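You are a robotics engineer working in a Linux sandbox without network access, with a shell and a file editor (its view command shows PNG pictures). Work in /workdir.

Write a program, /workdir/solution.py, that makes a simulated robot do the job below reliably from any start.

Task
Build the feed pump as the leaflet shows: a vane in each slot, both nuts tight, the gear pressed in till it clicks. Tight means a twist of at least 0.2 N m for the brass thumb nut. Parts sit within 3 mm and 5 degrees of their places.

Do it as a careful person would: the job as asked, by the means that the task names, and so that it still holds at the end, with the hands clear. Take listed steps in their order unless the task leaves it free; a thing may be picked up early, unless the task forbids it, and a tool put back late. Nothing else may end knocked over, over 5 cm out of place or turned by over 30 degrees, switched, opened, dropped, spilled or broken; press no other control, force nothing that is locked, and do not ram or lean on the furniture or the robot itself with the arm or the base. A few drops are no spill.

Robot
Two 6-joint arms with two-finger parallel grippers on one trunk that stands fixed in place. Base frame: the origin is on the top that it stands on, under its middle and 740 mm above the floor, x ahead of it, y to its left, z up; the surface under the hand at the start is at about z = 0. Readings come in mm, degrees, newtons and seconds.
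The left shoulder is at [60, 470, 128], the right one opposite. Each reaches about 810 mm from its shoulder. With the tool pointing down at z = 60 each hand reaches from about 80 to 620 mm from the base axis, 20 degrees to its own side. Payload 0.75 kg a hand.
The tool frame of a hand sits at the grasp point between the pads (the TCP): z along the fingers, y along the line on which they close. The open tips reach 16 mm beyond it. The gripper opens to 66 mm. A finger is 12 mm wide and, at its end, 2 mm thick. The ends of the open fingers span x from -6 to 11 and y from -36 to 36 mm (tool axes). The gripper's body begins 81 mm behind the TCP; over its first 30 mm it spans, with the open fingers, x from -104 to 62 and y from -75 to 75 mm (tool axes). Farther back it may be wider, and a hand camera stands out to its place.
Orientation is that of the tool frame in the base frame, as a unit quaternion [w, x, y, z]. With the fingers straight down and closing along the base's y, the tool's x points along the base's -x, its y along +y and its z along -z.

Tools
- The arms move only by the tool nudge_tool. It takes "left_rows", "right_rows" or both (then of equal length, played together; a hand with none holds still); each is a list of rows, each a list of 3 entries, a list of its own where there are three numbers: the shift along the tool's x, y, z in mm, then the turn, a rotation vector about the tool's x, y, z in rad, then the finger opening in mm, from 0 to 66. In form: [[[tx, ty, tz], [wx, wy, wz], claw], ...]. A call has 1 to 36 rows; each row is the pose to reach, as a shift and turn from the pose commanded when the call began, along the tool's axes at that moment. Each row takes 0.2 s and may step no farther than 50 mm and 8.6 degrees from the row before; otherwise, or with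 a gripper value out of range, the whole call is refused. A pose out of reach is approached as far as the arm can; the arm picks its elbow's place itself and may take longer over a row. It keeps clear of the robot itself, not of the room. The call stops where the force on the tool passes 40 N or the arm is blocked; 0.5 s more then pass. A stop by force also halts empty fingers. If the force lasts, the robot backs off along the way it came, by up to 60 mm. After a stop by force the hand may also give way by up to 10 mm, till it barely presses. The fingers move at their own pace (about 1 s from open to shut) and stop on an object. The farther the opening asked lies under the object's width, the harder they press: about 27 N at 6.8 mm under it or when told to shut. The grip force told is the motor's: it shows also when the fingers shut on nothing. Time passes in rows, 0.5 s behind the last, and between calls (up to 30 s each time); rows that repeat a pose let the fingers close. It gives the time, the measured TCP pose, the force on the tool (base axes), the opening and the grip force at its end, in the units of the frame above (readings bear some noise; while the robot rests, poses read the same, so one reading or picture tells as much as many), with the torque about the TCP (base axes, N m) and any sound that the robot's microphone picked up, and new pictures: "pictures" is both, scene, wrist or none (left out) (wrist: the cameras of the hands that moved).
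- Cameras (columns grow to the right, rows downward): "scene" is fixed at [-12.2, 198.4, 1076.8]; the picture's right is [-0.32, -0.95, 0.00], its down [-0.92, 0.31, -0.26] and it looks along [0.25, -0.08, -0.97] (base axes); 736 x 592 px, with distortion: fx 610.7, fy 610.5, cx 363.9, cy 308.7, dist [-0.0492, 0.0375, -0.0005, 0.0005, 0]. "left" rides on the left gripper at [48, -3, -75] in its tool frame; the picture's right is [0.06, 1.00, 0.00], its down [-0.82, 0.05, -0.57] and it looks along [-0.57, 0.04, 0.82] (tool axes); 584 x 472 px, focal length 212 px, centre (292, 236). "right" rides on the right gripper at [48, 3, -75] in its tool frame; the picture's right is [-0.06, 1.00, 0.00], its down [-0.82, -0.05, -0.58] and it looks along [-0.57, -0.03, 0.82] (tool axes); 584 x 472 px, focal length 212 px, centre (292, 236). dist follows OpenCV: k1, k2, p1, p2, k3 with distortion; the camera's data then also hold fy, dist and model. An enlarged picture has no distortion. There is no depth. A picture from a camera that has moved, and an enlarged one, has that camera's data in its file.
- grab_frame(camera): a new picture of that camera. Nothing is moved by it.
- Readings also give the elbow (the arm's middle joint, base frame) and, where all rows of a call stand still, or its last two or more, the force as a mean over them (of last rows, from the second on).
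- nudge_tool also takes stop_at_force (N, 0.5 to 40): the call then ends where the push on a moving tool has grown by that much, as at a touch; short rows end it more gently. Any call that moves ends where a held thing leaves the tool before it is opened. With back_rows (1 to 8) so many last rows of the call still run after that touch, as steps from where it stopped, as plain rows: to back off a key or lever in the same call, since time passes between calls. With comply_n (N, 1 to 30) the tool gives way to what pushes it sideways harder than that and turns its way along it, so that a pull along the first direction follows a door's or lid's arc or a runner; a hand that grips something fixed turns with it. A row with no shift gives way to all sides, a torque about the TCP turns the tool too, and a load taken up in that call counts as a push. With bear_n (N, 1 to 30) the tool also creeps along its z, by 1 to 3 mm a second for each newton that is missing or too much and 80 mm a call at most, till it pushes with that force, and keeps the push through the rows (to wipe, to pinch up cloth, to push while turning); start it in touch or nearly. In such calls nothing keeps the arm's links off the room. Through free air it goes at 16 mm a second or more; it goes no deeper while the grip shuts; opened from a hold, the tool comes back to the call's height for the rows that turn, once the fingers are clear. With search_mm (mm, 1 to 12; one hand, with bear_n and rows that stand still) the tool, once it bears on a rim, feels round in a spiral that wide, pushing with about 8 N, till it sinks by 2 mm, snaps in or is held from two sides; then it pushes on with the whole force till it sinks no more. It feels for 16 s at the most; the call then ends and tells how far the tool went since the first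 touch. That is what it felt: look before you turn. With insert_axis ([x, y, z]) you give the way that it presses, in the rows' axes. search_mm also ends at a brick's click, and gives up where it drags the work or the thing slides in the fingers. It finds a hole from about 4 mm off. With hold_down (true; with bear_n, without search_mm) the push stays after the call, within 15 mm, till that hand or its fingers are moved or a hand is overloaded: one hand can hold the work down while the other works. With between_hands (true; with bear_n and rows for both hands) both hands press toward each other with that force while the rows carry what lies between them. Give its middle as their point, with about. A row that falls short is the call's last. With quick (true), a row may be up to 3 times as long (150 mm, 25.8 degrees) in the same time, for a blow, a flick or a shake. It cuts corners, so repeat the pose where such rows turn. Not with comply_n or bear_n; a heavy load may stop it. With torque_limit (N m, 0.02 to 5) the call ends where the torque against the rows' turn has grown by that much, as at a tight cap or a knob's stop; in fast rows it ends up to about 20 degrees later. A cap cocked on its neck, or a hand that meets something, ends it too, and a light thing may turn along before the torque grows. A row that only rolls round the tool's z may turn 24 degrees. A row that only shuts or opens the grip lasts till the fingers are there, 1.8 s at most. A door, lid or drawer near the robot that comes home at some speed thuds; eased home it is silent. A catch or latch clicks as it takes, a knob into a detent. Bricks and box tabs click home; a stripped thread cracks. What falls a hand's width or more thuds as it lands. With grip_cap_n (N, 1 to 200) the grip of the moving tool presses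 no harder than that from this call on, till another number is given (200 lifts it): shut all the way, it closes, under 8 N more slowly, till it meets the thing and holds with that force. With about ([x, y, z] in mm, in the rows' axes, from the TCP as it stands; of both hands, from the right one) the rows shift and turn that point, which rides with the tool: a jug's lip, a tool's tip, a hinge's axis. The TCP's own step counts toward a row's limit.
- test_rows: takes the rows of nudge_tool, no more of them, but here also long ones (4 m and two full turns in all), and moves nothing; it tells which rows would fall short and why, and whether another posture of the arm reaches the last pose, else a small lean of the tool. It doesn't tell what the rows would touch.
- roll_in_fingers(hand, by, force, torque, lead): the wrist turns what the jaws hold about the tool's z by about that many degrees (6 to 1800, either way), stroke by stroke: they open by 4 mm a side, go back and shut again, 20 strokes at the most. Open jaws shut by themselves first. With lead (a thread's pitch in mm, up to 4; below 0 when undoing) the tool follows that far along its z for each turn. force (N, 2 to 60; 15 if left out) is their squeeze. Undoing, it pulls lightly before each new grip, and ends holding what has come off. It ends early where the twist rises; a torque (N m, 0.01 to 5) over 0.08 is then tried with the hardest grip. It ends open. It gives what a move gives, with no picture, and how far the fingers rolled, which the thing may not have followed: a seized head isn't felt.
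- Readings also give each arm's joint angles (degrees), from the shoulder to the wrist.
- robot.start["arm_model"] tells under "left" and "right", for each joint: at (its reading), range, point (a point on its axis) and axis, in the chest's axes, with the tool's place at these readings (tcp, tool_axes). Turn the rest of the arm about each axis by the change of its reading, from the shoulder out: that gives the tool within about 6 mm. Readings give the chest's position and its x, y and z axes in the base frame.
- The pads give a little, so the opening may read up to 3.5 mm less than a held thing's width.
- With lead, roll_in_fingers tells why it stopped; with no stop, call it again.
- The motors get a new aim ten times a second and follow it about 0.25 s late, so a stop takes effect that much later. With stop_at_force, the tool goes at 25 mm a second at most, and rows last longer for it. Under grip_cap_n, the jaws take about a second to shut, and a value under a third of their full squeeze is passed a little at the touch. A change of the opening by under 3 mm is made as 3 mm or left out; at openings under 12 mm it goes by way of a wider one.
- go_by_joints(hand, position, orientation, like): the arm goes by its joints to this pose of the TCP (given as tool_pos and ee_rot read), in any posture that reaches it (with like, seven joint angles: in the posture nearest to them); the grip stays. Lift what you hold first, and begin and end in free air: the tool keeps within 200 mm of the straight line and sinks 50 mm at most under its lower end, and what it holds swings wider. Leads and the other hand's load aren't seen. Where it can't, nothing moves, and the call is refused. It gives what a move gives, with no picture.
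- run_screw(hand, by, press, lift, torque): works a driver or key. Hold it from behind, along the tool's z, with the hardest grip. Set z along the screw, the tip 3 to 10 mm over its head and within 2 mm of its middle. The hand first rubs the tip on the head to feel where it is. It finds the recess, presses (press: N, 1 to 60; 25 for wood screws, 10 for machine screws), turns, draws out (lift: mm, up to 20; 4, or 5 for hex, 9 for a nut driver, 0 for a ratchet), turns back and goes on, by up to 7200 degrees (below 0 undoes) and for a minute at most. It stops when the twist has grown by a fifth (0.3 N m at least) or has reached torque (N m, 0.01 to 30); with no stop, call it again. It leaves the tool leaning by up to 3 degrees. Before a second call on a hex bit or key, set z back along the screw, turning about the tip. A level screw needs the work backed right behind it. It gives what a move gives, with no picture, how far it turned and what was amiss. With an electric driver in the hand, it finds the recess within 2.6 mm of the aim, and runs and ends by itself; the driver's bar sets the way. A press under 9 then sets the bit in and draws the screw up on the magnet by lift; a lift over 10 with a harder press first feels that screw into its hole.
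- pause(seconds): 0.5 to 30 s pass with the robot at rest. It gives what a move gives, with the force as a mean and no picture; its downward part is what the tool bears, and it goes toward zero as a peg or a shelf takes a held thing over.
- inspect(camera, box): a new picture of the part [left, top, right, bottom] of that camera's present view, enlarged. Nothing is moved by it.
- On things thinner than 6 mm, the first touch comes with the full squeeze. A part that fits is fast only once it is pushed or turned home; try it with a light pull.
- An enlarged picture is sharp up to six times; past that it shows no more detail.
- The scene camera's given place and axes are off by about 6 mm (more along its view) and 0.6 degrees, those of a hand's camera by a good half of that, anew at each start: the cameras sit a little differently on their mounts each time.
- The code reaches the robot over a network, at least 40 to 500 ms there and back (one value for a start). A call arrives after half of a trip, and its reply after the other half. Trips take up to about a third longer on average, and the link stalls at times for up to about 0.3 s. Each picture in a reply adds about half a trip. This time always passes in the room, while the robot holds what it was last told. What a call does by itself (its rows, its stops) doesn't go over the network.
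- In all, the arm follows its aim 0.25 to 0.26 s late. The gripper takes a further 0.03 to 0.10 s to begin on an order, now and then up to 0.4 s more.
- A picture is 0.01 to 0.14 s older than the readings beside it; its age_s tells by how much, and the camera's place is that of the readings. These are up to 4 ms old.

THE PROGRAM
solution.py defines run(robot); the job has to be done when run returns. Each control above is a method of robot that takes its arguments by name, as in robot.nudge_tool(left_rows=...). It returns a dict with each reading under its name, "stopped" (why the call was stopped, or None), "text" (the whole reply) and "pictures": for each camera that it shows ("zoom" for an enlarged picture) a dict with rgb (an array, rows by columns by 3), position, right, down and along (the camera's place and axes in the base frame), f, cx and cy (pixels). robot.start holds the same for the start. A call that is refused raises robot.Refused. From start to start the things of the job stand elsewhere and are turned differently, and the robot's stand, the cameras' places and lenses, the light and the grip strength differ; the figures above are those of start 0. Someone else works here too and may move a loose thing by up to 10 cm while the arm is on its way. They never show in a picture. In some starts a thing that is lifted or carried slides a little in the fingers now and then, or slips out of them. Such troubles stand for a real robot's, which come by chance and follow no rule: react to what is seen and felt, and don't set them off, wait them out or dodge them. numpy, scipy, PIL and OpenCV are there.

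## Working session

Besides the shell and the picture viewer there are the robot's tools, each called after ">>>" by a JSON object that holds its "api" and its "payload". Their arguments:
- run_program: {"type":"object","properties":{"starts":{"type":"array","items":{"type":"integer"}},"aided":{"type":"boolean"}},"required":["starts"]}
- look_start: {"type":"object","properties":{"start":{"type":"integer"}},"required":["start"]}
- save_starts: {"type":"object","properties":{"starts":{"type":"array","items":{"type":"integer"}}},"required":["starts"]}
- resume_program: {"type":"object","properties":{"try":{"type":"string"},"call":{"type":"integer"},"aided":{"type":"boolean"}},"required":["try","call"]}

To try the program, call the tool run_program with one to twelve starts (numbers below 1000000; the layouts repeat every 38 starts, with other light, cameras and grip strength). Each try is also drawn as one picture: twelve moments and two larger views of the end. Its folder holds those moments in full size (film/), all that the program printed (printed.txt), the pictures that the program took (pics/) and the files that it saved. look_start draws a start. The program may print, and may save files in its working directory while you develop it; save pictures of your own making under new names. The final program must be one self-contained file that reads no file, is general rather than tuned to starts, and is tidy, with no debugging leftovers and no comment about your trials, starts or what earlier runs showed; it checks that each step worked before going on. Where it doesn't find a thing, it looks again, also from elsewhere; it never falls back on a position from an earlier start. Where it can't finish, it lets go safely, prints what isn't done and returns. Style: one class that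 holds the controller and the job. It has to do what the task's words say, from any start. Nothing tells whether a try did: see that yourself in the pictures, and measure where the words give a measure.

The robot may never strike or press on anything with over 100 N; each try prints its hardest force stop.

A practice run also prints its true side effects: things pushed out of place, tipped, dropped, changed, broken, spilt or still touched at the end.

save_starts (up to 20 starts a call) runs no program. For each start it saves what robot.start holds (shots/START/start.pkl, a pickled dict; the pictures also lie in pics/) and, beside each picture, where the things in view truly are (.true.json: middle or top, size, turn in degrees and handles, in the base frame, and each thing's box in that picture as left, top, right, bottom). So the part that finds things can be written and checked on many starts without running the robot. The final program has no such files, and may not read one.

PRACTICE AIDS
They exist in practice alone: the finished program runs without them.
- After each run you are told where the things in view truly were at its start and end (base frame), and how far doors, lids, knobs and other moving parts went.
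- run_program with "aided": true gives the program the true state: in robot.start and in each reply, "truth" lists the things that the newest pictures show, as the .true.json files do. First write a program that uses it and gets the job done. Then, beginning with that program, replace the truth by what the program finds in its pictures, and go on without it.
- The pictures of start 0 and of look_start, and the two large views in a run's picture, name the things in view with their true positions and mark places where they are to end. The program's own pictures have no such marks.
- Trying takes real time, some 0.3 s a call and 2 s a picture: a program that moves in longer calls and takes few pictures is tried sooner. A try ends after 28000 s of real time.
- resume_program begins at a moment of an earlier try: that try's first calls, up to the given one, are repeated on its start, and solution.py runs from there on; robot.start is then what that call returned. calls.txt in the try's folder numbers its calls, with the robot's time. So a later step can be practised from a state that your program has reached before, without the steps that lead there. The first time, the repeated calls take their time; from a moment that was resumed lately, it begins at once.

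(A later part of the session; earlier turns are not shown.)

```bash
cd /workdir && cat src/d_survey.py
```

```text
    # ------------------------------------------------------------ finding the parts

    def missing(self):
        return [thing for thing in self.things if not thing.found]

    def lookouts(self, shift):
        """Poses from which the hands' cameras together see the whole table."""
        return [(arm, self.polar_pose(arm, (around + 10 * shift) * DEG, distance, 290, (lean + 5 * shift) * DEG))
                for arm in self.arms for distance, lean, directions in LOOKOUTS[arm.hand] for around in directions]

    def lookouts_over(self, place, shift):
        stations = []
        for arm in sorted(self.arms, key=lambda arm: self.bearing(arm, place)[1]):
            around, distance = self.bearing(arm, place)
            reach = np.clip(distance, 200, 430)
            if distance < 650:
                lean = np.arctan2(distance - reach, 300)
                stations.append((arm, self.polar_pose(arm, around + shift * 90 / reach, reach, 290, lean)))
        return stations

    def reach_lookout(self, arm, station):
        """Takes the hand to a lookout; false if it can't get there."""
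        return (self.solve_loosely(arm, station) is not None and self.crowding(station, hand_points(OPEN)) < 5
                and self.attempt(self.travel, arm, station))

    def survey(self):
        """Looks over the whole table, to find the parts and to chart what else is there."""
        for shift in (0, 1, -1):
            for arm, station in self.lookouts(shift):
                if (self.missing() or not shift) and self.reach_lookout(arm, station):
                    arm.knows_camera = arm.knows_camera or self.calibrate_camera(arm)
                    self.views.append(self.scan(arm, False))
        self.chart()

    def search(self, thing):
        """Looks for a part where it was last, then all over the table. Failing that, it doubts the lookalikes."""
        near = np.zeros(3) if thing.last_seen is None else thing.last_seen
        if self.block.found and np.linalg.norm((near - self.place_of(self.block)[:3, 3])[:2]) < 70:
            self.search_seats(thing)
        for shift, around in ((0, []), (1, disc(0, 0, 150)[::3]), (-1, disc(0, 0, 290)[::2])):
            places = [] if thing.last_seen is None else [near[:2], *(near[:2] + step for step in around)]
            stations = sorted(self.lookouts(shift), key=lambda station: np.linalg.norm(station[1][:3, 3] - near))
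            for arm, station in self.lookouts_over(near, shift) * bool(places) + stations:
                if not thing.found and self.reach_lookout(arm, station):
                    self.scan(arm, True)
            for place in places:
                for arm, station in self.lookouts_over(place, shift):
                    if not thing.found and self.reach_lookout(arm, station):
                        self.scan_askew(arm, thing, *place)
            if thing.found:
                return
            for other in self.standing():
                if other.base is None and any({other.kind, thing.kind} <= set(kinds) for kinds in LOOKALIKES):
                    self.forget(other)
        raise LookupError(f'the {thing.kind} is nowhere to be seen')

    def scan(self, arm, fallen_too):
        """Enters the missing parts that lie before the hand. The large ones calibrate it and come first."""
        self.fade_local_error(arm)
        view = self.photograph(arm)
        view.arm, view.joints = arm, arm.joints
        read_table(view)
        for thing in self.standing():
            if thing.base is None and thing.form.size > 20 and in_sight(
                    view, carry(self.place_of(thing), thing.form.corners)).mean() > .8:
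                self.measure(arm, thing, view)
                view.camera = self.tool(arm) @ arm.mount
        view.occluders, tried = [], []
        for large in (True, False):
            kinds = {thing.kind for thing in self.missing() if (SHAPES[thing.kind].size > 20) == large}
            for find in self.find_parts(arm, view, self.forms_of(sorted(kinds), fallen_too), tried):
                fit = self.identify(arm, find, fallen_too)
                if fit is not None and self.enter(arm, fit):
                    tried.append(find.mask)
            view.camera = self.tool(arm) @ arm.mount
        return view

    def scan_askew(self, arm, thing, x, y):
        """Looks round a place for a lost part at any height and tilt."""
        self.sight(arm, self.block)
        view = self.photograph(arm, np.array([(*corner, z) for corner in disc(x, y, 125) for z in (0, 80)]))
        view.occluders, fits = self.occluders(arm), []
        for twin in self.standing():
            if twin.kind == thing.kind:
                view.free[silhouette(view, twin.form, self.place_of(twin), 2)] = 0
        for kind, form in self.forms_of([thing.kind], True):
            cell = .6 + form.size / 40
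            for z in range(0, 85, 14):
                for _, T in match_shape(view, form, np.array([x, y, z]), (85, 85), all_yaws(form, cell), cell, 2):
                    fit = self.fit_part_to(view, kind, form, T, np.diag(ASKEW_ERRORS ** 2), (4, 2, 1))
                    middle = carry(fit.pose, form.corners.mean(0))
                    if convincing(fit) and middle[2] > 0 and self.gaps(middle[None], self.block)[0] > 0:
                        fits.append(fit)
        if fits:
            best = max(fits, key=lambda fit: likelihood(fit) + fit.weakest / 2)
            self.lay_askew(thing, best.form, best.pose)
            thing.found = self.absorb(arm, thing, best)

    @staticmethod
    def fit_part_to(view, kind, form, start, spread, reaches):
        fit = best_fit(view, form, [start], spread, reaches)
        fit.kind, fit.form = kind, form
        fit.score *= min(1, red_overlap(view, form, fit.pose) / .8) if kind == 'vane' else 1
        return fit

    @staticmethod
    def forms_of(kinds, fallen_too):
        """The (kind, shape) pairs that parts of these kinds may show."""
        return [(kind, form) for kind in kinds
                for form in [SHAPES[kind], *FALLEN.get(kind, []) * (fallen_too or kind == 'vane')]]

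    def unknown_spread(self, arm):
        """How far a part that is seen for the first time may be from a level pose on the table."""
        jacobian, slopes = self.true_chain(arm, arm.joints)[1], np.zeros((6, len(self.state)))
        slopes[:, arm.slot] = np.c_[jacobian, jacobian * (arm.joints - EASY_POSTURE), np.eye(6)[:, :3], np.eye(6)]
        tilt = np.sqrt(np.diag(slopes[3:5] @ self.spread @ slopes[3:5].T).max()) + 1 * DEG
        return np.diag(np.r_[np.full(3, 2 + 150 * tilt), tilt, tilt, 8 * DEG] ** 2)

    def find_parts(self, arm, view, forms, known):
        """Fits of these shapes to what is new in the view, the most telling first."""
        taken = np.zeros_like(view.bare)
        for mask in known + [silhouette(view, thing.form, self.place_of(thing), 3) for thing in self.standing()]:
            taken |= mask
        clutter = (~view.bare & ~taken & (view.free > 0)).astype(np.uint8)
        clutter = cv2.morphologyEx(clutter, cv2.MORPH_OPEN, np.ones((3, 3), np.uint8)) > 0
        spread, fits, finds = self.unknown_spread(arm), [], []
        for kind, form in forms if clutter[::4, ::4].any() else ():
            starts = proposals(view, kind, form, REST_TOP * (kind == 'plate'), clutter)
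            fits += filter(None, (recognise(view, kind, form, start, spread) for start in starts))
        for fit in sorted(fits, key=telling, reverse=True):
            fit.mask, fit.local = silhouette(view, fit.form, fit.pose), inverse(view.camera) @ fit.pose
            if taken[fit.mask].mean() < .5:
                finds.append(fit)
                taken |= fit.mask
        return finds

    def identify(self, arm, find, fallen_too):
        """Tells from an enlarged picture which part a find is and how it lies; None if it is no part."""
        seen, spread = self.tool(arm) @ arm.mount @ find.local, self.unknown_spread(arm)
        view, fits = self.photograph(arm, surroundings(find.form, seen, 10)), []
        middle = project(view, carry(seen @ inverse(find.form.rest), (0, 0, find.form.top)))[0]
        for kind, form in self.forms_of(next(kinds for kinds in LOOKALIKES if find.kind in kinds), fallen_too):
            if form.size > 50:
                start = seen @ upright(z=find.form.top - form.top)
                starts = [start, turned_round(start)][:1 + (kind in ('plate', 'cover'))]
                fits += [self.fit_part_to(view, kind, form, T, spread, (5, 2.5, 1.2, .8)) for T in starts]
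            else:
                cell, centre = .2 + form.size / 45, cast(view, middle, form.top)[0] * (1, 1, 0)
                count = 3 if kind == 'vane' else 1
                matches = match_shape(view, form, centre, (13, 13), all_yaws(form, cell), cell, count)
                fits += [self.fit_part_to(view, kind, form, T, spread, (1.5, .7)) for _, T in matches]
        best = max(fits, key=likelihood)
        whole = in_sight(view, surroundings(best.form, best.pose, 4, central(best.form.edges))).all()
        return best if convincing(best) and whole else None

    def enter(self, arm, fit):
        """Takes a fit for a known part that is seen again, or else for a missing one."""
        foot = fit.pose @ inverse(fit.form.rest)
        for thing in self.standing():
            apart = np.linalg.norm(self.place_of(thing)[:2, 3] - fit.pose[:2, 3])
            if thing.form is fit.form and thing.base is None and apart < 45:
                turn = self.state[thing.slot[3]] - heading(foot)
                turn -= wrapped(turn, fit.form.period) if fit.form.period else 0
                spin = pose(foot[:3, 3]) @ upright(yaw=turn) @ pose(-foot[:3, 3])
                if self.absorb(arm, thing, Record(pose=spin @ fit.pose, spread=fit.spread)):
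                    return True
            if gap_to(thing.form, self.place_of(thing), carry(fit.pose, fit.form.corners.mean(0))) < 3:
                return False
        lost = [thing for thing in self.missing() if thing.kind == fit.kind]
        toppled = fit.form is not SHAPES[fit.kind] and fit.kind != 'vane'
        if not lost or toppled and self.gaps(carry(fit.pose, [(0, 0, MIDDLES[fit.kind])]) * (1, 1, 0))[1] < 3:
            return False
        thing = lost[0]
        on_rest = thing.kind == 'plate' and thing.last_seen is None
        height, doubt = (REST_TOP / 2, 5) if thing.kind == 'plate' and not on_rest else (REST_TOP * on_rest, .2)
        thing.form = fit.form
        self.put(thing, upright(*foot[:2, 3], height, heading(foot)) @ fit.form.rest, 80, 20 * DEG, doubt)
        thing.found = self.absorb(arm, thing, fit)
        return thing.found

    # ------------------------------------------------------------ room to move in

    def chart(self):
        """Maps where the survey saw neither bare table nor a part; what is wide and far off is the leaflet."""
        clutter = np.ones(MAP.shape[:2], bool)
        for view in self.views:
            view.camera, empty = self.true_chain(view.arm, view.joints)[0] @ view.arm.mount, view.bare.copy()
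            for thing in self.standing():
                if thing is not self.block:
                    empty |= silhouette(view, thing.form, self.place_of(thing), 7) & (view.free > 0)
            clutter &= lay_flat(view, empty.astype(np.uint8), MAP) == 0
        core = (distance_map(~clutter) > 65) & (MAP[..., 0] > 400)
        labels = cv2.connectedComponents(core.astype(np.uint8))[1]
        tall = clutter & (distance_map(np.isin(labels, labels[:, -1]) & core) < 80)
        for plate in [thing for thing in self.standing() if thing.kind == 'plate']:
            clutter |= (np.abs(carry(inverse(self.place_of(plate)), MAP)[..., :2]) < (40, 24)).all(-1)
        self.room = Record(clutter=distance_map(clutter), tall=distance_map(tall))
        self.views = []

    def gaps(self, points, but=None):
        """How far points are from the things that are certain to be there, and from the clutter."""
        x, y, z = np.moveaxis(points, -1, 0)
        solid = [np.maximum(np.hypot(x - px, y - py) - radius, z - top) for px, py, radius, top in POSTS]
        for thing in self.standing():
            T = self.place_of(thing)
            if thing is not but and np.hypot(x - T[0, 3], y - T[1, 3]).min() < thing.form.size + 70:
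                solid.append(gap_to(thing.form, T, points))
        if self.room is None:
            return np.min(solid, axis=0), np.full(x.shape, np.inf)
        cells = (points[..., :2] - MAP[0, 0, :2]).reshape(1, -1, 2) / MAP_CELL
        back = np.reshape(z, (1, -1, 1)) * (LEAFLET_SLOPE / MAP_CELL, 0)
        solid.append(np.maximum(sample(self.room.tall, cells - back).reshape(x.shape), z - LEAFLET_TOP))
        return np.min(solid, axis=0), np.maximum(sample(self.room.clutter, cells).reshape(x.shape), z - CLUTTER_TOP)

    def crowding(self, T, outline, but=None):
        """By how much a hand with this outline and pose falls short of the room that it should have."""
        points, room = carry(T, outline[:, :3]), outline[:, 3]
        solid, clutter = self.gaps(points, but)
        low = np.where(room > 10, 4, -1) - points[:, 2]
        lacks = [(room - solid, 1), (-solid, 8), (room - clutter, .5), (-4 - clutter, 3), (low, 3)]
        return sum(weight * max(0, lack.max()) for lack, weight in lacks)

    def outline(self, arm):
        """The outline of a hand with what it holds."""
        points = hand_points(self.width(arm))
        if arm.held is None:
            return points
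        return np.vstack([points, np.insert(carry(arm.grip, arm.held.form.corners), 3, 5, axis=1)])

    def crowding_along(self, arm, stations):
        outline = self.outline(arm) + (0, 0, 0, 5)
        between = [a + (b - a) * share for a, b in zip(stations, stations[1:]) for share in np.arange(.05, 1, .1)]
        return max(self.crowding(self.true_chain(arm, joints)[0], outline) for joints in between)
```

```bash
cd /workdir && cat src/a_geometry.py
```

```text
"""Builds the feed pump. Lengths are in mm, angles in rad, poses are 4 x 4 matrices."""
from collections import Counter
from itertools import combinations
from types import SimpleNamespace as Record

import cv2
import numpy as np

DEG = np.pi / 180
HANDS = ('left', 'right')
JOINTS = [0, 1, 3, 4, 5, 6]


# ---------------------------------------------------------------- poses

def rotation(vector):
    return cv2.Rodrigues(np.asarray(vector, float))[0]


def rotation_vector(R):
    return cv2.Rodrigues(np.ascontiguousarray(R))[0].ravel()


def pose(position=(0, 0, 0), R=np.eye(3)):
    T = np.eye(4)
    T[:3, :3], T[:3, 3] = R, position
    return T


def upright(x=0, y=0, z=0, yaw=0):
    return pose((x, y, z), rotation((0, 0, yaw)))


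def inverse(T):
    return pose(-T[:3, :3].T @ T[:3, 3], T[:3, :3].T)


def carry(T, points):
    return np.asarray(points, float) @ T[:3, :3].T + T[:3, 3]


def difference(A, B):
    """The shift and the turn, in base axes, that lead from pose A to pose B."""
    return np.r_[B[:3, 3] - A[:3, 3], rotation_vector(B[:3, :3] @ A[:3, :3].T)]


def displaced(T, step):
    return pose(T[:3, 3] + step[:3], rotation(step[3:]) @ T[:3, :3])


def raised(T, height):
    return upright(z=height) @ T


def backed_off(T, height):
    """A pose of the hand higher up on its way out: straight up or, by the mast or if canted, along the fingers."""
    if np.hypot(*T[:2, 3]) < 110 or abs(T[2, 1]) > .1:
        return pose(height * T[:3, 2] / T[2, 2]) @ T
    return raised(T, height)


def heading(T):
    return np.arctan2(T[1, 0], T[0, 0])


def wrapped(angle, period=2 * np.pi):
    return (angle + period / 2) % period - period / 2


def lever(arm):
    """Maps a shift and turn of one point to those of a point that lies `arm` further on."""
    L = np.eye(6)
    L[:3, 3:] = np.cross(np.eye(3), arm).T
    return L


def from_quaternion(quaternion):
    w, v = quaternion[0], np.array(quaternion[1:], float)
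    size = np.linalg.norm(v)
    return rotation(v / max(size, 1e-9) * 2 * np.arctan2(size, w))


def to_quaternion(R):
    v = rotation_vector(R)
    angle = np.linalg.norm(v)
    return [float(c) for c in np.r_[np.cos(angle / 2), v / max(angle, 1e-9) * np.sin(angle / 2)]]


def tool_down(position, yaw, lean=0):
    """Fingers down and the camera's side toward `yaw`; a positive lean lowers that side."""
    return pose(position, rotation((0, 0, yaw)) @ rotation((0, lean, 0)) @ np.diag([1., -1, -1]))


def upright_lean(grip):
    """The lean of the hand at which a part that it holds in this grip is upright."""
    return np.arctan2(-grip[0, 2], -grip[2, 2])


# ---------------------------------------------------------------- shapes of the parts

def line(a, b, step=1.5):
    """Edge samples as rows of point and direction."""
    a, b = np.array(a, float), np.array(b, float)
    length = np.linalg.norm(b - a)
    along = np.linspace(.6, length - .6, max(2, int(length / step)))[:, None]
    return np.c_[a + along * (b - a) / length, np.tile((b - a) / length, (len(along), 1))]


def ring(x, y, z, radius, step=1.):
    a = np.linspace(0, 2 * np.pi, max(12, int(2 * np.pi * radius / step)), endpoint=False)
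    return np.c_[x + radius * np.cos(a), y + radius * np.sin(a), 0 * a + z, -np.sin(a), np.cos(a), 0 * a]


def loop(corners, z, step=1.5):
    return np.vstack([line([*a, z], [*b, z], step) for a, b in zip(corners, np.roll(corners, -1, 0))])


def oblong(a, b, chamfer=0):
    quarter = [(a, b - chamfer), (a - chamfer, b)] if chamfer else [(a, b)]
    half = quarter + [(-x, y) for x, y in quarter[::-1]]
    return np.array(half + [(-x, -y) for x, y in half], float)


def disc(x, y, radius):
    return ring(x, y, 0, radius, radius / 3.2)[:, :2]


def prism(corners, low, high):
    """A convex solid: its corners, and its faces as rows of outward normal and offset."""
    side = np.roll(corners, -1, 0) - corners
    n = np.c_[side[:, 1], -side[:, 0]] / np.linalg.norm(side, axis=1)[:, None]
    faces = np.vstack([np.c_[n, 0 * n[:, 0], (n * corners).sum(1)], [0, 0, 1, high], [0, 0, -1, -low]])
    return Record(faces=faces, corners=np.array([(*c, z) for c in corners for z in (low, high)]))


def shape(top, edges, solids, rods=(), holes=(), period=2 * np.pi):
    """`rods` are upright cylinders (x, y, radius, low, high), `holes` run right through at (x, radius)."""
    edges = np.vstack(edges)
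    corners = np.vstack([s.corners for s in solids] or [edges[:, :3]])
    return Record(top=top, edges=edges, solids=[s.faces for s in solids], corners=corners, rods=rods, holes=holes,
                  period=period, round=not period, size=np.linalg.norm(edges[:, :2], axis=1).max(), rest=np.eye(4),
                  askew=False)


def bore(x, top, radius, chamfer=.8, step=1.):
    return np.vstack([ring(x, 0, top, radius + chamfer, step), ring(x, 0, top - chamfer, radius, step)])


def plate_shape(top, centre_hole, marks=(), period=2 * np.pi):
    outline, holes = oblong(48, 28, 9), [(-STUD_X, 4.45), (STUD_X, 4.45), centre_hole]
    edges = [loop(outline, top), loop(outline, 0), *marks] + [bore(x, top, r, step=.8 + r / 20) for x, r in holes]
    return shape(top, edges, [prism(outline, 0, top - .8)], holes=holes, period=period)


def block_shape():
    outline, studs = oblong(62, 36, 7), [(x, 0, 4, 63, 80) for x in (-STUD_X, STUD_X)]
    edges = [loop(outline, 31, 2), loop(outline, 0, 2), ring(BORE_X, 0, 31, 7.5)]
    edges += [ring(x, 0, z, radius, .6) for x in (-STUD_X, STUD_X) for z, radius in ((STUD_TOP, 2.8), (80.8, 4))]
    solids = [prism(outline, 0, 31)] + [prism(disc(x, 0, 4), 31, 80.8) for x in (-STUD_X, STUD_X)]
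    return shape(31, edges, solids + [prism(oblong(82, 8), 7, 23)], studs)


def rotor_shape(face, *rings):
    """The rotor as seen on its slotted face at this height, with these further edges."""
    rim = ring(0, 0, face, 20.7)
    edges = [*rings, rim[np.abs(rim[:, :2]).min(1) > 4]]
    slot = [(20.5, 3.27, face), (8.05, 3.27, face), (8.05, -3.27, face), (20.5, -3.27, face)]
    for quarter in range(4):
        corners = carry(upright(yaw=quarter * np.pi / 2), slot)
        edges += [line(a, b, 1) for a, b in zip(corners, corners[1:])]
    solids = [prism(disc(0, 0, 21), 20, 38), prism(disc(0, 0, 7), 0, 20)]
    return shape(39, edges, solids, [(0, 0, 21, 21, 38), (0, 0, 7, 1, 19)], period=np.pi / 2)


def box_shape(a, b, top, step=1.5):
    outline = oblong(a, b)
    edges = [loop(outline, top, step), loop(outline, 0, step)] + [line([*c, 0], [*c, top], step) for c in outline]
    return shape(top, edges, [prism(outline, 0, top)], period=np.pi)


def turned_shape(steps, rings):
    """A round part seen from any side: `steps` are (radius, low, high), `rings` are (height, radius)."""
    rings = rings + [(z, radius - .2) for radius, *ends in steps for z in ends]
    solids = [prism(disc(0, 0, radius - .3), low, high) for radius, low, high in steps]
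    return shape(steps[-1][2], [ring(0, 0, *r) for r in rings], solids, [(0, 0, *step) for step in steps], period=0)


def tipped(form, R, period=2 * np.pi, askew=False):
    """The shape turned by R. It rests so on the table, unless it lies `askew` on or against something."""
    points = form.edges[:, :3] @ R.T
    low, high = points.min(0), points.max(0)
    rest = pose(np.r_[-(low + high)[:2] / 2, -low[2]], R)
    points = carry(rest, form.edges[:, :3])
    radii = np.hypot(points[:, 0], points[:, 1])
    top = np.percentile(points[:, 2], 60) if period else points[radii > form.size - 1, 2].max()
    return Record(**dict(vars(form), rest=rest, period=period, top=top, size=max(form.size, radii.max()), askew=askew))


def fallen(form, tilt, roll=0, period=2 * np.pi):
    """The shape as it rests when it is rolled about its own axis and tipped over."""
    return tipped(form, rotation((0, tilt * DEG, 0)) @ rotation((0, 0, roll * DEG)), period)


STUD_X, STUD_TOP, BORE_X, REST_TOP = 37, 82, -3, 12
SHAPES = {
    'block': block_shape(),
    'plate': plate_shape(5, (BORE_X, 7.4), [ring(BORE_X, y, 5, 1.8) for y in (-17, 17)]),
    'liner': plate_shape(20, (0, 24.8), period=np.pi),
    'cover': plate_shape(10, (BORE_X, 5.6)),
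    'rotor': rotor_shape(39, bore(0, 39, 5.3, .9)),
    'vane': box_shape(5.85, 2.35, 18.9, .7),
    'nut': shape(15, [ring(0, 0, 15, 12.25), bore(0, 15, 3.95, 1, .7)],
                 [prism(disc(0, 0, 13), 5, 14), prism(disc(0, 0, 8), 0, 5)], period=0),
    'gear': shape(41, [ring(0, 0, 41, 16.9), ring(0, 0, 41, 11.8)],
                  [prism(disc(0, 0, 17.5), 30, 41), prism(disc(0, 0, 4.8), 0, 30)], period=0),
}
ROUND = {
    'rotor': (turned_shape([(7, 0, 20), (21, 20, 39)], [(39, 6.2)]), 55),
    'gear': (turned_shape([(5, 1, 28), (17.1, 28, 40)], [(0, 4), (40, 11.8), (42, 7)]), 65),
    'nut': (turned_shape([(8.1, 0, 4.2), (12.5, 5, 15)], [(0, 4.95), (15, 4.95)]), 46),
}
FALLEN = {kind: [fallen(form, slant), fallen(form, 90), fallen(form, 180, period=0)]
          for kind, (form, slant) in ROUND.items()}
FALLEN['rotor'][2] = fallen(rotor_shape(20, ring(0, 0, 0, 6.5), ring(0, 0, 38.5, 20.8)), 180, period=np.pi / 2)
FALLEN['vane'] = [fallen(SHAPES['vane'], 90, roll, np.pi) for roll in (0, 90)]

# A part's weight. How it is held: the height of the fingertips on it, their shift along the tool's x, the tool's
# headings. How it goes in: its foot's height on the block, the heights above that at which it enters and at which
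# it comes to rest, the height of what is under the fingertips, the headings that suit, and how far to let go.
BOTH_WAYS, QUARTERS, ALL_ROUND = (np.arange(0, 360, step) * DEG for step in (180, 90, 30))
HANDLING = {kind: Record(**dict(zip(('weight', 'tips', 'shift', 'grips', 'seat', 'entry', 'landing', 'floor',
                                     'headings', 'release'), values))) for kind, values in {
    'plate': (2, -4.5, -3, BOTH_WAYS, 32, 50, 0, 33, [0], 10),
    'liner': (4.5, 7, -3, BOTH_WAYS, 37, 45, 0, 32, BOTH_WAYS, 10),
    'rotor': (2, 29, 0, QUARTERS + 45 * DEG, 17, 20, 0, 57, QUARTERS, 6),
    'vane': (0, 11.5, 0, BOTH_WAYS, 37, 19, 0, 57, BOTH_WAYS, 4),
    'cover': (1.3, 1.8, -3, BOTH_WAYS, 57, 25, 0, 32, [0], 10),
    'nut': (.4, 4, 2.5, ALL_ROUND, 67, 15, 7.3, 67, ALL_ROUND, 10),
    'gear': (.7, 31, 0, ALL_ROUND, 42.5, 24.5, 1, 67, ALL_ROUND, 8),
}.items()}
MIDDLES = {'rotor': 30, 'vane': 9.45, 'nut': 10.5, 'gear': 34}
SLOT_RADIUS, SLOT_PLAY = 14.8, 1.4
LOOKALIKES = [('block',), ('vane',), ('plate', 'liner', 'cover'), ('rotor', 'nut', 'gear')]
KIT = ['block', 'plate', 'liner', 'rotor', 'vane', 'vane', 'vane', 'vane', 'cover', 'nut', 'nut', 'gear']


def flanks(rods, eye):
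    """The outlines of upright cylinders as seen from `eye`."""
    edges = []
    for x, y, radius, low, high in rods:
        away = eye[:2] - (x, y)
        distance = np.linalg.norm(away)
        for side in (-1, 1) if distance > 1.5 * radius else ():
            a = np.arctan2(away[1], away[0]) + side * np.arccos(radius / distance)
            foot = (x + radius * np.cos(a), y + radius * np.sin(a))
            edges.append(line([*foot, low], [*foot, high]))
    return edges


def concealed(points, eye, form, margin=0.):
    """Which points the shape, widened by `margin`, hides from `eye`; all in the shape's frame."""
    behind, rays = np.zeros(len(points), bool), eye - points
    for faces in form.solids:
        room = faces[:, 3] + margin * (faces[:, 2] == 0) - .02 - points @ faces[:, :3].T
        rate = rays @ faces[:, :3].T
        hit = room / np.where(np.abs(rate) < 1e-9, 1e-9, rate)
        behind |= np.where(rate < 0, hit, 0).max(1) < np.where(rate >= 0, hit, 1).min(1)
    for x, radius in form.holes:
        mouths = [points + rays * np.maximum((z - points[:, 2:]) / (rays[:, 2:] + 1e-9), 0) for z in (0, form.top - .8)]
        behind &= np.max([np.hypot(m[:, 0] - x, m[:, 1]) for m in mouths], axis=0) > radius - .1 - margin / 2
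    return behind


def central(points):
    """Which points of a shape lie inside the outline that the plates share."""
    return np.hypot(points[:, 0], points[:, 1]) < 26.5


def surroundings(form, T, margin, chosen=slice(None)):
    """Points that enclose a shape, or the chosen part of it, at pose T with a margin."""
    points = carry(T, form.edges[chosen, :3])
    return np.vstack([points + (x, y, 0) for x, y in disc(0, 0, margin)])


def gap_to(form, T, points):
    """How far the points are outside a shape at pose T; below zero inside."""
    local = carry(inverse(T), points)
    return np.min([(local @ faces[:, :3].T - faces[:, 3]).max(-1) for faces in form.solids], axis=0)


def visible_edges(form, T, eye):
    """The edge samples, in the shape's frame, that face `eye` when the shape has pose T."""
    eye = carry(inverse(T), eye)
    edges = np.vstack([form.edges] + flanks(form.rods, eye))
    return edges[~concealed(edges[:, :3], eye, form)]


def finger_corners(opening, side):
    """One finger's outline for its camera: outer edge, tip, inner edge (tool frame)."""
    corners = np.array([(12.5, 10.9, -4.6), (8.4, 1.8, 15.9), (8.4, 0, 15.9), (-1.5, 0, 16), (-16.3, 4.1, -24.6)])
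    return (corners + (0, opening / 2, 0)) * (1, side, 1)


def hand_points(opening):
    """Points on the outside of the hand (tool frame), each with the room that it should have."""
    fingers = [(x, side * (opening / 2 + y), 16 - h, 2.5 + h / 20) for side in (-1, 1)
               for h in (0, 5, 10, 15, 20, 26, 33, 42, 56, 72)
               for x, y in ((8.4 + .2 * h, 2 + .44 * h), (-.1 * h, 2 + .44 * h), (-1.5 - .37 * h, .1 * h), (8.4, 0))]
    outline = [(x, y) for x in (-104, -65, 62) for y in (-22, 0, 22)]
    outline += [(x, y) for x in (-35, 0, 35) for y in (-75, -48, 48, 75)]
    body = [(x, y, z, 15) for x, y in outline for z in (-81, -111)] + [(58, y, -68, 12) for y in (-22, 22)]
    wrist = [(x, y, z, 15) for x, y in disc(0, 0, 45)[::2] for z in (-150, -200)]
    return np.array(fingers + body + wrist)
```

```bash
cd /workdir && cat src/b_vision.py
```

```text
# ---------------------------------------------------------------- pictures

def make_view(picture, camera):
    """A picture with the camera's pose and the masks that the fits need."""
    rgb = np.asarray(picture['rgb'])
    tone = cv2.GaussianBlur(np.sqrt(rgb.astype(np.float32) + 8), (0, 0), .9)
    tone = 1.5 * tone - .75 * tone.mean(2, keepdims=True)
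    return Record(rgb=rgb, tone=tone, camera=camera, f=picture['f'], free=np.ones(rgb.shape[:2], np.uint8),
                  centre=np.array([picture['cx'], picture['cy']]) - .5, occluders=[])


def project(view, points):
    """Pixels and depths of points given in the base frame."""
    local = carry(inverse(view.camera), points)
    depth = np.maximum(local[..., 2], 1)
    return view.f * local[..., :2] / depth[..., None] + view.centre, depth


def sample(image, pixels):
    pixels = np.asarray(pixels, np.float32)
    return cv2.remap(image, pixels[..., 0], pixels[..., 1], cv2.INTER_LINEAR)


def in_sight(view, points):
    pixels, depth = project(view, points)
    inside = ((pixels > 5) & (pixels < np.array(view.free.shape[::-1]) - 6)).all(1) & (depth > 10)
    inside &= view.free[tuple(np.where(inside, np.rint(pixels).T, 0).astype(int)[::-1])] > 0
    for T, form in view.occluders:
        back = inverse(T)
        inside &= ~concealed(carry(back, points), carry(back, view.camera[:3, 3]), form, .8)
    return inside


def edge_peaks(view, pixels, normals, reach):
    """Offsets and strengths of the edges that cross each sample's normal."""
    steps = np.arange(-int(reach) - 2, int(reach) + 3.)
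    tangents = normals[:, ::-1] * (-1, 1)
    across = pixels[:, None] + steps[:, None] * normals[:, None]
    profile = sum(sample(view.tone, across + shift * tangents[:, None]) for shift in (-3, -1.5, 0, 1.5, 3)) / 5
    slope = np.linalg.norm(profile[:, 2:] - profile[:, :-2], axis=2) / 2
    before, here, after = slope[:, :-2], slope[:, 1:-1], slope[:, 2:]
    peak = (here > before) & (here >= after) & (here > np.clip(2.5 * np.median(slope), .03, .12))
    offsets = steps[2:-2] + np.where(peak, .5 * (before - after) / np.minimum(before - 2 * here + after, -1e-9), 0)
    return offsets, np.where(peak, np.sqrt(np.minimum(here, .3)), 0)


def fit_shape(view, form, start, spread, reaches, nudge=np.zeros(6)):
    """Pulls a shape's edges onto those of the picture, searching `reaches` mm to each side.

    `spread` is the covariance of the start pose. The score is the share of edges that were found, `core` the
    same for the central ones and `weakest` for the direction with the least.
    """
    T, prior = displaced(start, nudge), np.linalg.inv(spread)
    for reach in reaches:
        edges = visible_edges(form, T, view.camera[:3, 3])
        wanted = len(edges)
        edges = edges[in_sight(view, carry(T, edges[:, :3]))]
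        if len(edges) < 12:
            return Record(pose=start, spread=spread, score=0, seen=0, core=0, weakest=0)
        points = edges[:, :3]
        pixels, depth = project(view, carry(T, points))
        tangents = project(view, carry(T, points + .1 * edges[:, 3:]))[0] - pixels
        normals = tangents[:, ::-1] * (-1, 1) / (np.linalg.norm(tangents, axis=1)[:, None] + 1e-9)
        scale = view.f / np.median(depth)
        reach = max(3, reach * scale)
        offsets, strengths = edge_peaks(view, pixels, normals, reach)
        for turn in range(8):
            placed = carry(T, points)
            now, depth = project(view, placed)
            gaps = offsets - ((now - pixels) * normals).sum(1)[:, None]
            width = max(.8, .15 * scale, .6 * reach * .75 ** turn)
            votes = strengths * np.exp(-.5 * (gaps / width) ** 2)
            gap, vote = gaps[np.arange(len(gaps)), votes.argmax(1)], votes.max(1)
            pull = np.c_[view.f * normals, -((now - view.centre) * normals).sum(1)] / depth[:, None]
            pull = pull @ view.camera[:3, :3].T
            slopes = np.c_[pull, np.cross(placed - T[:3, 3], pull)]
            weighted = slopes.T * vote / (vote + .1) / (2 * width) ** 2
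            information = weighted @ slopes + prior
            T = displaced(T, np.linalg.solve(information, weighted @ gap + prior @ difference(T, start)))
    found = np.exp(-.5 * (gap / width) ** 2) * vote / (vote + .03)
    crossing = (normals @ disc(0, 0, 1).T) ** 4 + 1e-9
    return Record(pose=T, spread=np.linalg.inv(information), score=found.mean(), seen=len(points) / wanted,
                  core=found @ central(points) / max(1, central(points).sum()),
                  weakest=(found @ crossing / crossing.sum(0)).min())


def best_fit(view, form, starts, spread, reaches):
    """The best of several fits: from each start, then from poses scattered round the leader."""
    def merit(fit):
        return fit.score * fit.seen ** .5
    best = max((fit_shape(view, form, start, spread, reaches) for start in starts), key=merit)
    if best.score > .3:
        for step in np.random.default_rng(0).multivariate_normal(np.zeros(6), 25 * best.spread, 4):
            best = max(best, fit_shape(view, form, best.pose, spread, (1, .6), step), key=merit)
    if not form.period or form.round and form.askew:
        best.pose = best.pose @ upright(yaw=heading(inverse(best.pose) @ starts[0]))
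    return best


def level_grid(centre, half, z, cell):
    """Points of a level plane; rows run along y, columns along x."""
    xs, ys = (centre[i] + np.arange(-half[i], half[i] + cell / 2, cell) for i in (0, 1))
    return np.dstack(np.meshgrid(xs, ys) + (np.full((len(ys), len(xs)), float(z)),))


def lay_flat(view, image, grid):
    """An image of this view at the points of a grid."""
    pixels, depth = project(view, grid)
    pixels[depth <= 1] = -9
    return sample(image, pixels)


def cast(view, pixels, z):
    """Where the rays through these pixels meet the level plane at height z."""
    rays = np.c_[(np.reshape(pixels, (-1, 2)) - view.centre) / view.f, np.ones(np.size(pixels) // 2)]
    rays = rays @ view.camera[:3, :3].T
    return view.camera[:3, 3] + rays * (z - view.camera[2, 3]) / np.minimum(rays[:, 2:], -.2)


def edge_maps(view, grid, cell, directions=12):
    """For each direction of an edge's normal, how clearly such an edge lies at each cell of a level grid."""
    valid = lay_flat(view, view.free, grid) > 0
    if view.occluders:
        valid[valid] = in_sight(view, grid[valid])
    shrink = cell * view.f / np.median(project(view, grid[valid])[1]) if valid.any() else 1
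    tone = lay_flat(view, cv2.GaussianBlur(view.tone, (0, 0), .35 * shrink) if shrink > 2.5 else view.tone, grid)
    valid = cv2.erode(valid.astype(np.uint8), np.ones((5, 5), np.uint8)) > 0
    gx, gy = (cv2.Sobel(tone, cv2.CV_32F, *order, scale=1 / 8) for order in ((1, 0), (0, 1)))
    xx, xy, yy = (gx * gx).sum(2), (gx * gy).sum(2), (gy * gy).sum(2)
    slopes = [np.sqrt(np.abs(xx * np.cos(a) ** 2 + xy * np.sin(2 * a) + yy * np.sin(a) ** 2)).astype(np.float32)
              for a in np.arange(directions) * np.pi / directions]
    maps = []
    for k, slope in enumerate(slopes):
        clear = np.maximum(slope - 1.5 * slopes[k - directions // 2], 0) / (slope + .25) * valid
        maps.append(cv2.GaussianBlur(cv2.dilate(clear, np.ones((2, 2), np.uint8), anchor=(0, 0)), (0, 0), .7))
    return maps


def match_shape(view, form, centre, half, yaws, cell, count, allowed=None):
    """The likeliest poses, with their scores, of a shape that rests within `half` of `centre`.

    Edges far from the height of its top shift by perspective, so a wide search leaves them out.
    """
    eye, level = view.camera[:3, 3], centre[2] + form.top
    rim = int(1.5 * form.size / cell) + 6
    grid = level_grid(centre, np.add(half, rim * cell), level, cell)
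    maps, grid = edge_maps(view, grid, cell), grid[rim:-rim, rim:-rim]
    rows, columns = grid.shape[:2]
    best, best_yaw = np.zeros((2, rows, columns), np.float32)
    for yaw in yaws:
        T = upright(*centre, yaw) @ form.rest
        edges = visible_edges(form, T, eye)
        edges = edges[np.abs(carry(T, edges[:, :3])[:, 2] - level) < .8 + .7 * cell * (eye[2] - level) / max(half)]
        edges = edges[::1 + len(edges) // 100]
        here, ahead = (cast(view, project(view, carry(T, edges[:, :3] + step * edges[:, 3:]))[0], level)[:, :2]
                       for step in (0, .1))
        cells = np.clip(np.floor((here - centre[:2]) / cell).astype(int) + rim, 0, 2 * rim)
        normals = np.arctan2(*(ahead - here).T[::-1]) + np.pi / 2
        total = np.zeros_like(best)
        for (u, v), k in zip(cells, np.rint(normals / np.pi * len(maps)).astype(int) % len(maps)):
            total += maps[k][v:v + rows, u:u + columns]
        total /= max(len(edges), 12)
        best_yaw[total > best] = yaw
        best = np.maximum(best, total)
    if allowed is not None:
        best *= lay_flat(view, allowed, grid) > 0
    matches = []
    for _ in range(count):
        v, u = np.unravel_index(best.argmax(), best.shape)
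        matches.append((best[v, u], upright(*grid[v, u, :2], centre[2], best_yaw[v, u]) @ form.rest))
        cv2.circle(best, (int(u), int(v)), max(2, int(form.size / cell / 2)), 0, -1)
    return matches


def all_yaws(form, cell):
    return np.linspace(0, form.period, 1 + int(form.period * form.size / cell / 2.5), endpoint=False)


def silhouette(view, form, T, margin=0.):
    pixels, depth = project(view, carry(T, form.corners))
    mask, hull = np.zeros_like(view.free), cv2.convexHull(np.rint(np.clip(pixels, -9999, 9999)).astype(np.int32))
    cv2.fillPoly(mask, [hull], 1)
    cv2.polylines(mask, [hull], True, 1, int(np.clip(2 * margin * view.f / depth.mean(), 1, 200)))
    return mask > 0


def tint_at(view, points):
    """The median tint at those of the points that are in sight."""
    points = points[in_sight(view, points)]
    return np.median(sample(view.tint, project(view, points[None])[0])[0], axis=0) if len(points) else np.zeros(3)


def colours(view):
    """Brightness, red over green and green over blue, all as logarithms."""
    red, green, blue = cv2.split(np.log(cv2.GaussianBlur(view.rgb.astype(np.float32), (0, 0), 1.1) + 6))
    return np.dstack([green, red - green, green - blue])


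def red_parts(view):
    """Where the view shows the red of the vanes, which bronze, brass and the table do not reach."""
    return colours(view) @ (0, 1, -.5) > .17


def read_table(view):
    """Marks where the view shows bare table and gives each pixel's tint against the table's."""
    colour = colours(view)
    gx, gy = (cv2.Sobel(colour, cv2.CV_32F, *order, scale=1 / 8) * (1, 2, 1) for order in ((1, 0), (0, 1)))
    slope = np.sqrt((gx ** 2 + gy ** 2).sum(2))
    smooth = (slope < .016 + 2.2 * np.median(slope)) & (view.free > 0)
    smooth = cv2.morphologyEx(smooth.astype(np.uint8), cv2.MORPH_OPEN, np.ones((4, 4), np.uint8))
    labels, sizes = cv2.connectedComponentsWithStats(smooth, connectivity=4)[1:3]
    patches = [(k, np.median(colour[labels == k], axis=0)) for k in 1 + np.argsort(-sizes[1:, 4]) if sizes[k, 4] > 150]
    brown = [(k, c) for k, c in patches if .03 < c[1] < .5 and -.05 < c[2] < .15 + 1.5 * c[1] and c[0] > 3.8]
    view.bare, view.tint = np.zeros(smooth.shape, bool), np.zeros_like(colour)
    if not brown:
        return
    seed = (labels == brown[0][0]).astype(np.float32)
    small = cv2.resize(np.dstack([colour * seed[..., None], seed]), None, fx=1 / 8, fy=1 / 8,
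                       interpolation=cv2.INTER_AREA)
    small = cv2.GaussianBlur(small, (0, 0), 3) + .02 * cv2.GaussianBlur(small, (0, 0), 12)
    small = small + 1e-4 * np.r_[brown[0][1], 1].astype(np.float32)
    view.tint = colour - cv2.resize(small[..., :3] / small[..., 3:], smooth.shape[::-1])
    like_table = (np.abs(view.tint[..., 1:]).max(2) < .13) & (np.abs(view.tint[..., 0] + .15) < .5)
    chosen = [k for k, _ in brown if like_table[labels == k].mean() > .7]
    view.bare = np.isin(labels, chosen) & like_table


def red_overlap(view, form, T):
    """How well the shape's silhouette and the red patch that it touches cover each other, from 0 to 1."""
    inside, near = silhouette(view, form, T), silhouette(view, form, T, 12) & (view.free > 0)
    red = near & red_parts(view)
    labels = cv2.connectedComponents(red.astype(np.uint8))[1]
    red &= np.isin(labels, labels[inside])
    return (red & inside).sum() / max(1, (red | inside & near).sum())


def blobs(mask, smallest):
    """The pixels of each patch of a mask, as rows of column and row."""
    labels, sizes = cv2.connectedComponentsWithStats(mask.astype(np.uint8))[1:3]
    return [np.argwhere(labels == k)[:, ::-1] for k in range(1, len(sizes)) if sizes[k, 4] >= smallest]


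def proposals(view, kind, form, z, clutter):
    """Likely poses of a shape in the clutter of a view."""
    height = view.camera[2, 3]
    if kind == 'vane':
        red = clutter & (view.tint[..., 1] > .17) & (view.tint[..., 2] > -.15)
        spots = [cast(view, blob, z + form.top / 2) for blob in blobs(red, 25)]
        windows = [(spot.mean(0), (5, 5), height / 700, 1) for spot in spots if np.ptp(spot, axis=0).max() < 40]
    elif form is SHAPES[kind]:
        spot = cast(view, np.argwhere(clutter[::4, ::4])[:, ::-1] * 4, z + form.top)
        windows = [((spot.min(0) + spot.max(0)) / 2, np.ptp(spot, axis=0)[:2] / 2 + 5, .7 + form.size / 40, 4)]
    else:
        depth = cv2.distanceTransform((~view.bare).astype(np.uint8), cv2.DIST_L2, 3) * height / view.f
        spot = cast(view, np.argwhere((clutter & (depth > 4) & (depth < 30))[::3, ::3])[:, ::-1] * 3, z + form.top)
        windows = []
        while len(spot):
            near = np.abs(spot - spot[np.abs(spot - spot[0]).max(1) < 40].mean(0)).max(1) < 40
            windows.append((spot[near].mean(0), np.ptp(spot[near], axis=0)[:2] / 2 + 6, .4 + form.size / 30, 1))
            spot = spot[~near]
    allowed = cv2.dilate(clutter.astype(np.uint8), np.ones((61, 61), np.uint8))
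    matches = [match for centre, half, cell, count in windows for match in
               match_shape(view, form, np.r_[centre[:2], z], half, all_yaws(form, cell), cell, count, allowed)]
    return [T for score, T in sorted(matches, key=lambda match: -match[0])[:6] if score > .13]


def telling(fit):
    """Ranks fits of different shapes; a small shape finds its edges more easily by chance."""
    return fit.score * (fit.form.size * fit.seen) ** .25


def likelihood(fit):
    """Ranks fits of lookalikes to the same thing; a part on its head shows the edges of an upright one, too."""
    return fit.score * fit.seen ** .25 + fit.core * (fit.form.size > 50) + .05 * (fit.form.rest[2, 2] < -.9)


def convincing(fit):
    return fit.score > .5 and fit.seen > .7 and fit.weakest > .33


def distance_map(mask):
    """The distance of each cell of the table's map from the marked ones; below zero among them."""
    outside, inside = (cv2.distanceTransform(m.astype(np.uint8), cv2.DIST_L2, 5) for m in (~mask, mask))
    return MAP_CELL * np.clip(outside - inside, -999, 999)


def turned_round(T):
    return T @ upright(yaw=np.pi)


def recognise(view, kind, form, start, spread):
    """A fit of a shape near a proposal, if its edges, colour and surroundings bear it out."""
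    around = silhouette(view, form, start, 11) & ~silhouette(view, form, start, 6) & (view.free > 0)
    if not around.any() or view.bare[around].mean() < .35:
        return None
    if kind == 'block':
        fitting = np.array([(x, 0, 22) for x in range(72, 82)])
        if tint_at(view, carry(start, np.c_[oblong(52, 32, 12), np.full(8, 31)]))[1] > -.3:
            return None
        if tint_at(view, carry(start, fitting))[1] < tint_at(view, carry(turned_round(start), fitting))[1]:
            start = turned_round(start)
    fit = best_fit(view, form, [start], spread, (2, 1) if kind == 'vane' else (5, 2.5, 1.2))
    if fit.score < .42 or fit.seen < .6:
        return None
    fit.kind, fit.form, fit.around = kind, form, view.bare[around].mean()
    return fit
```

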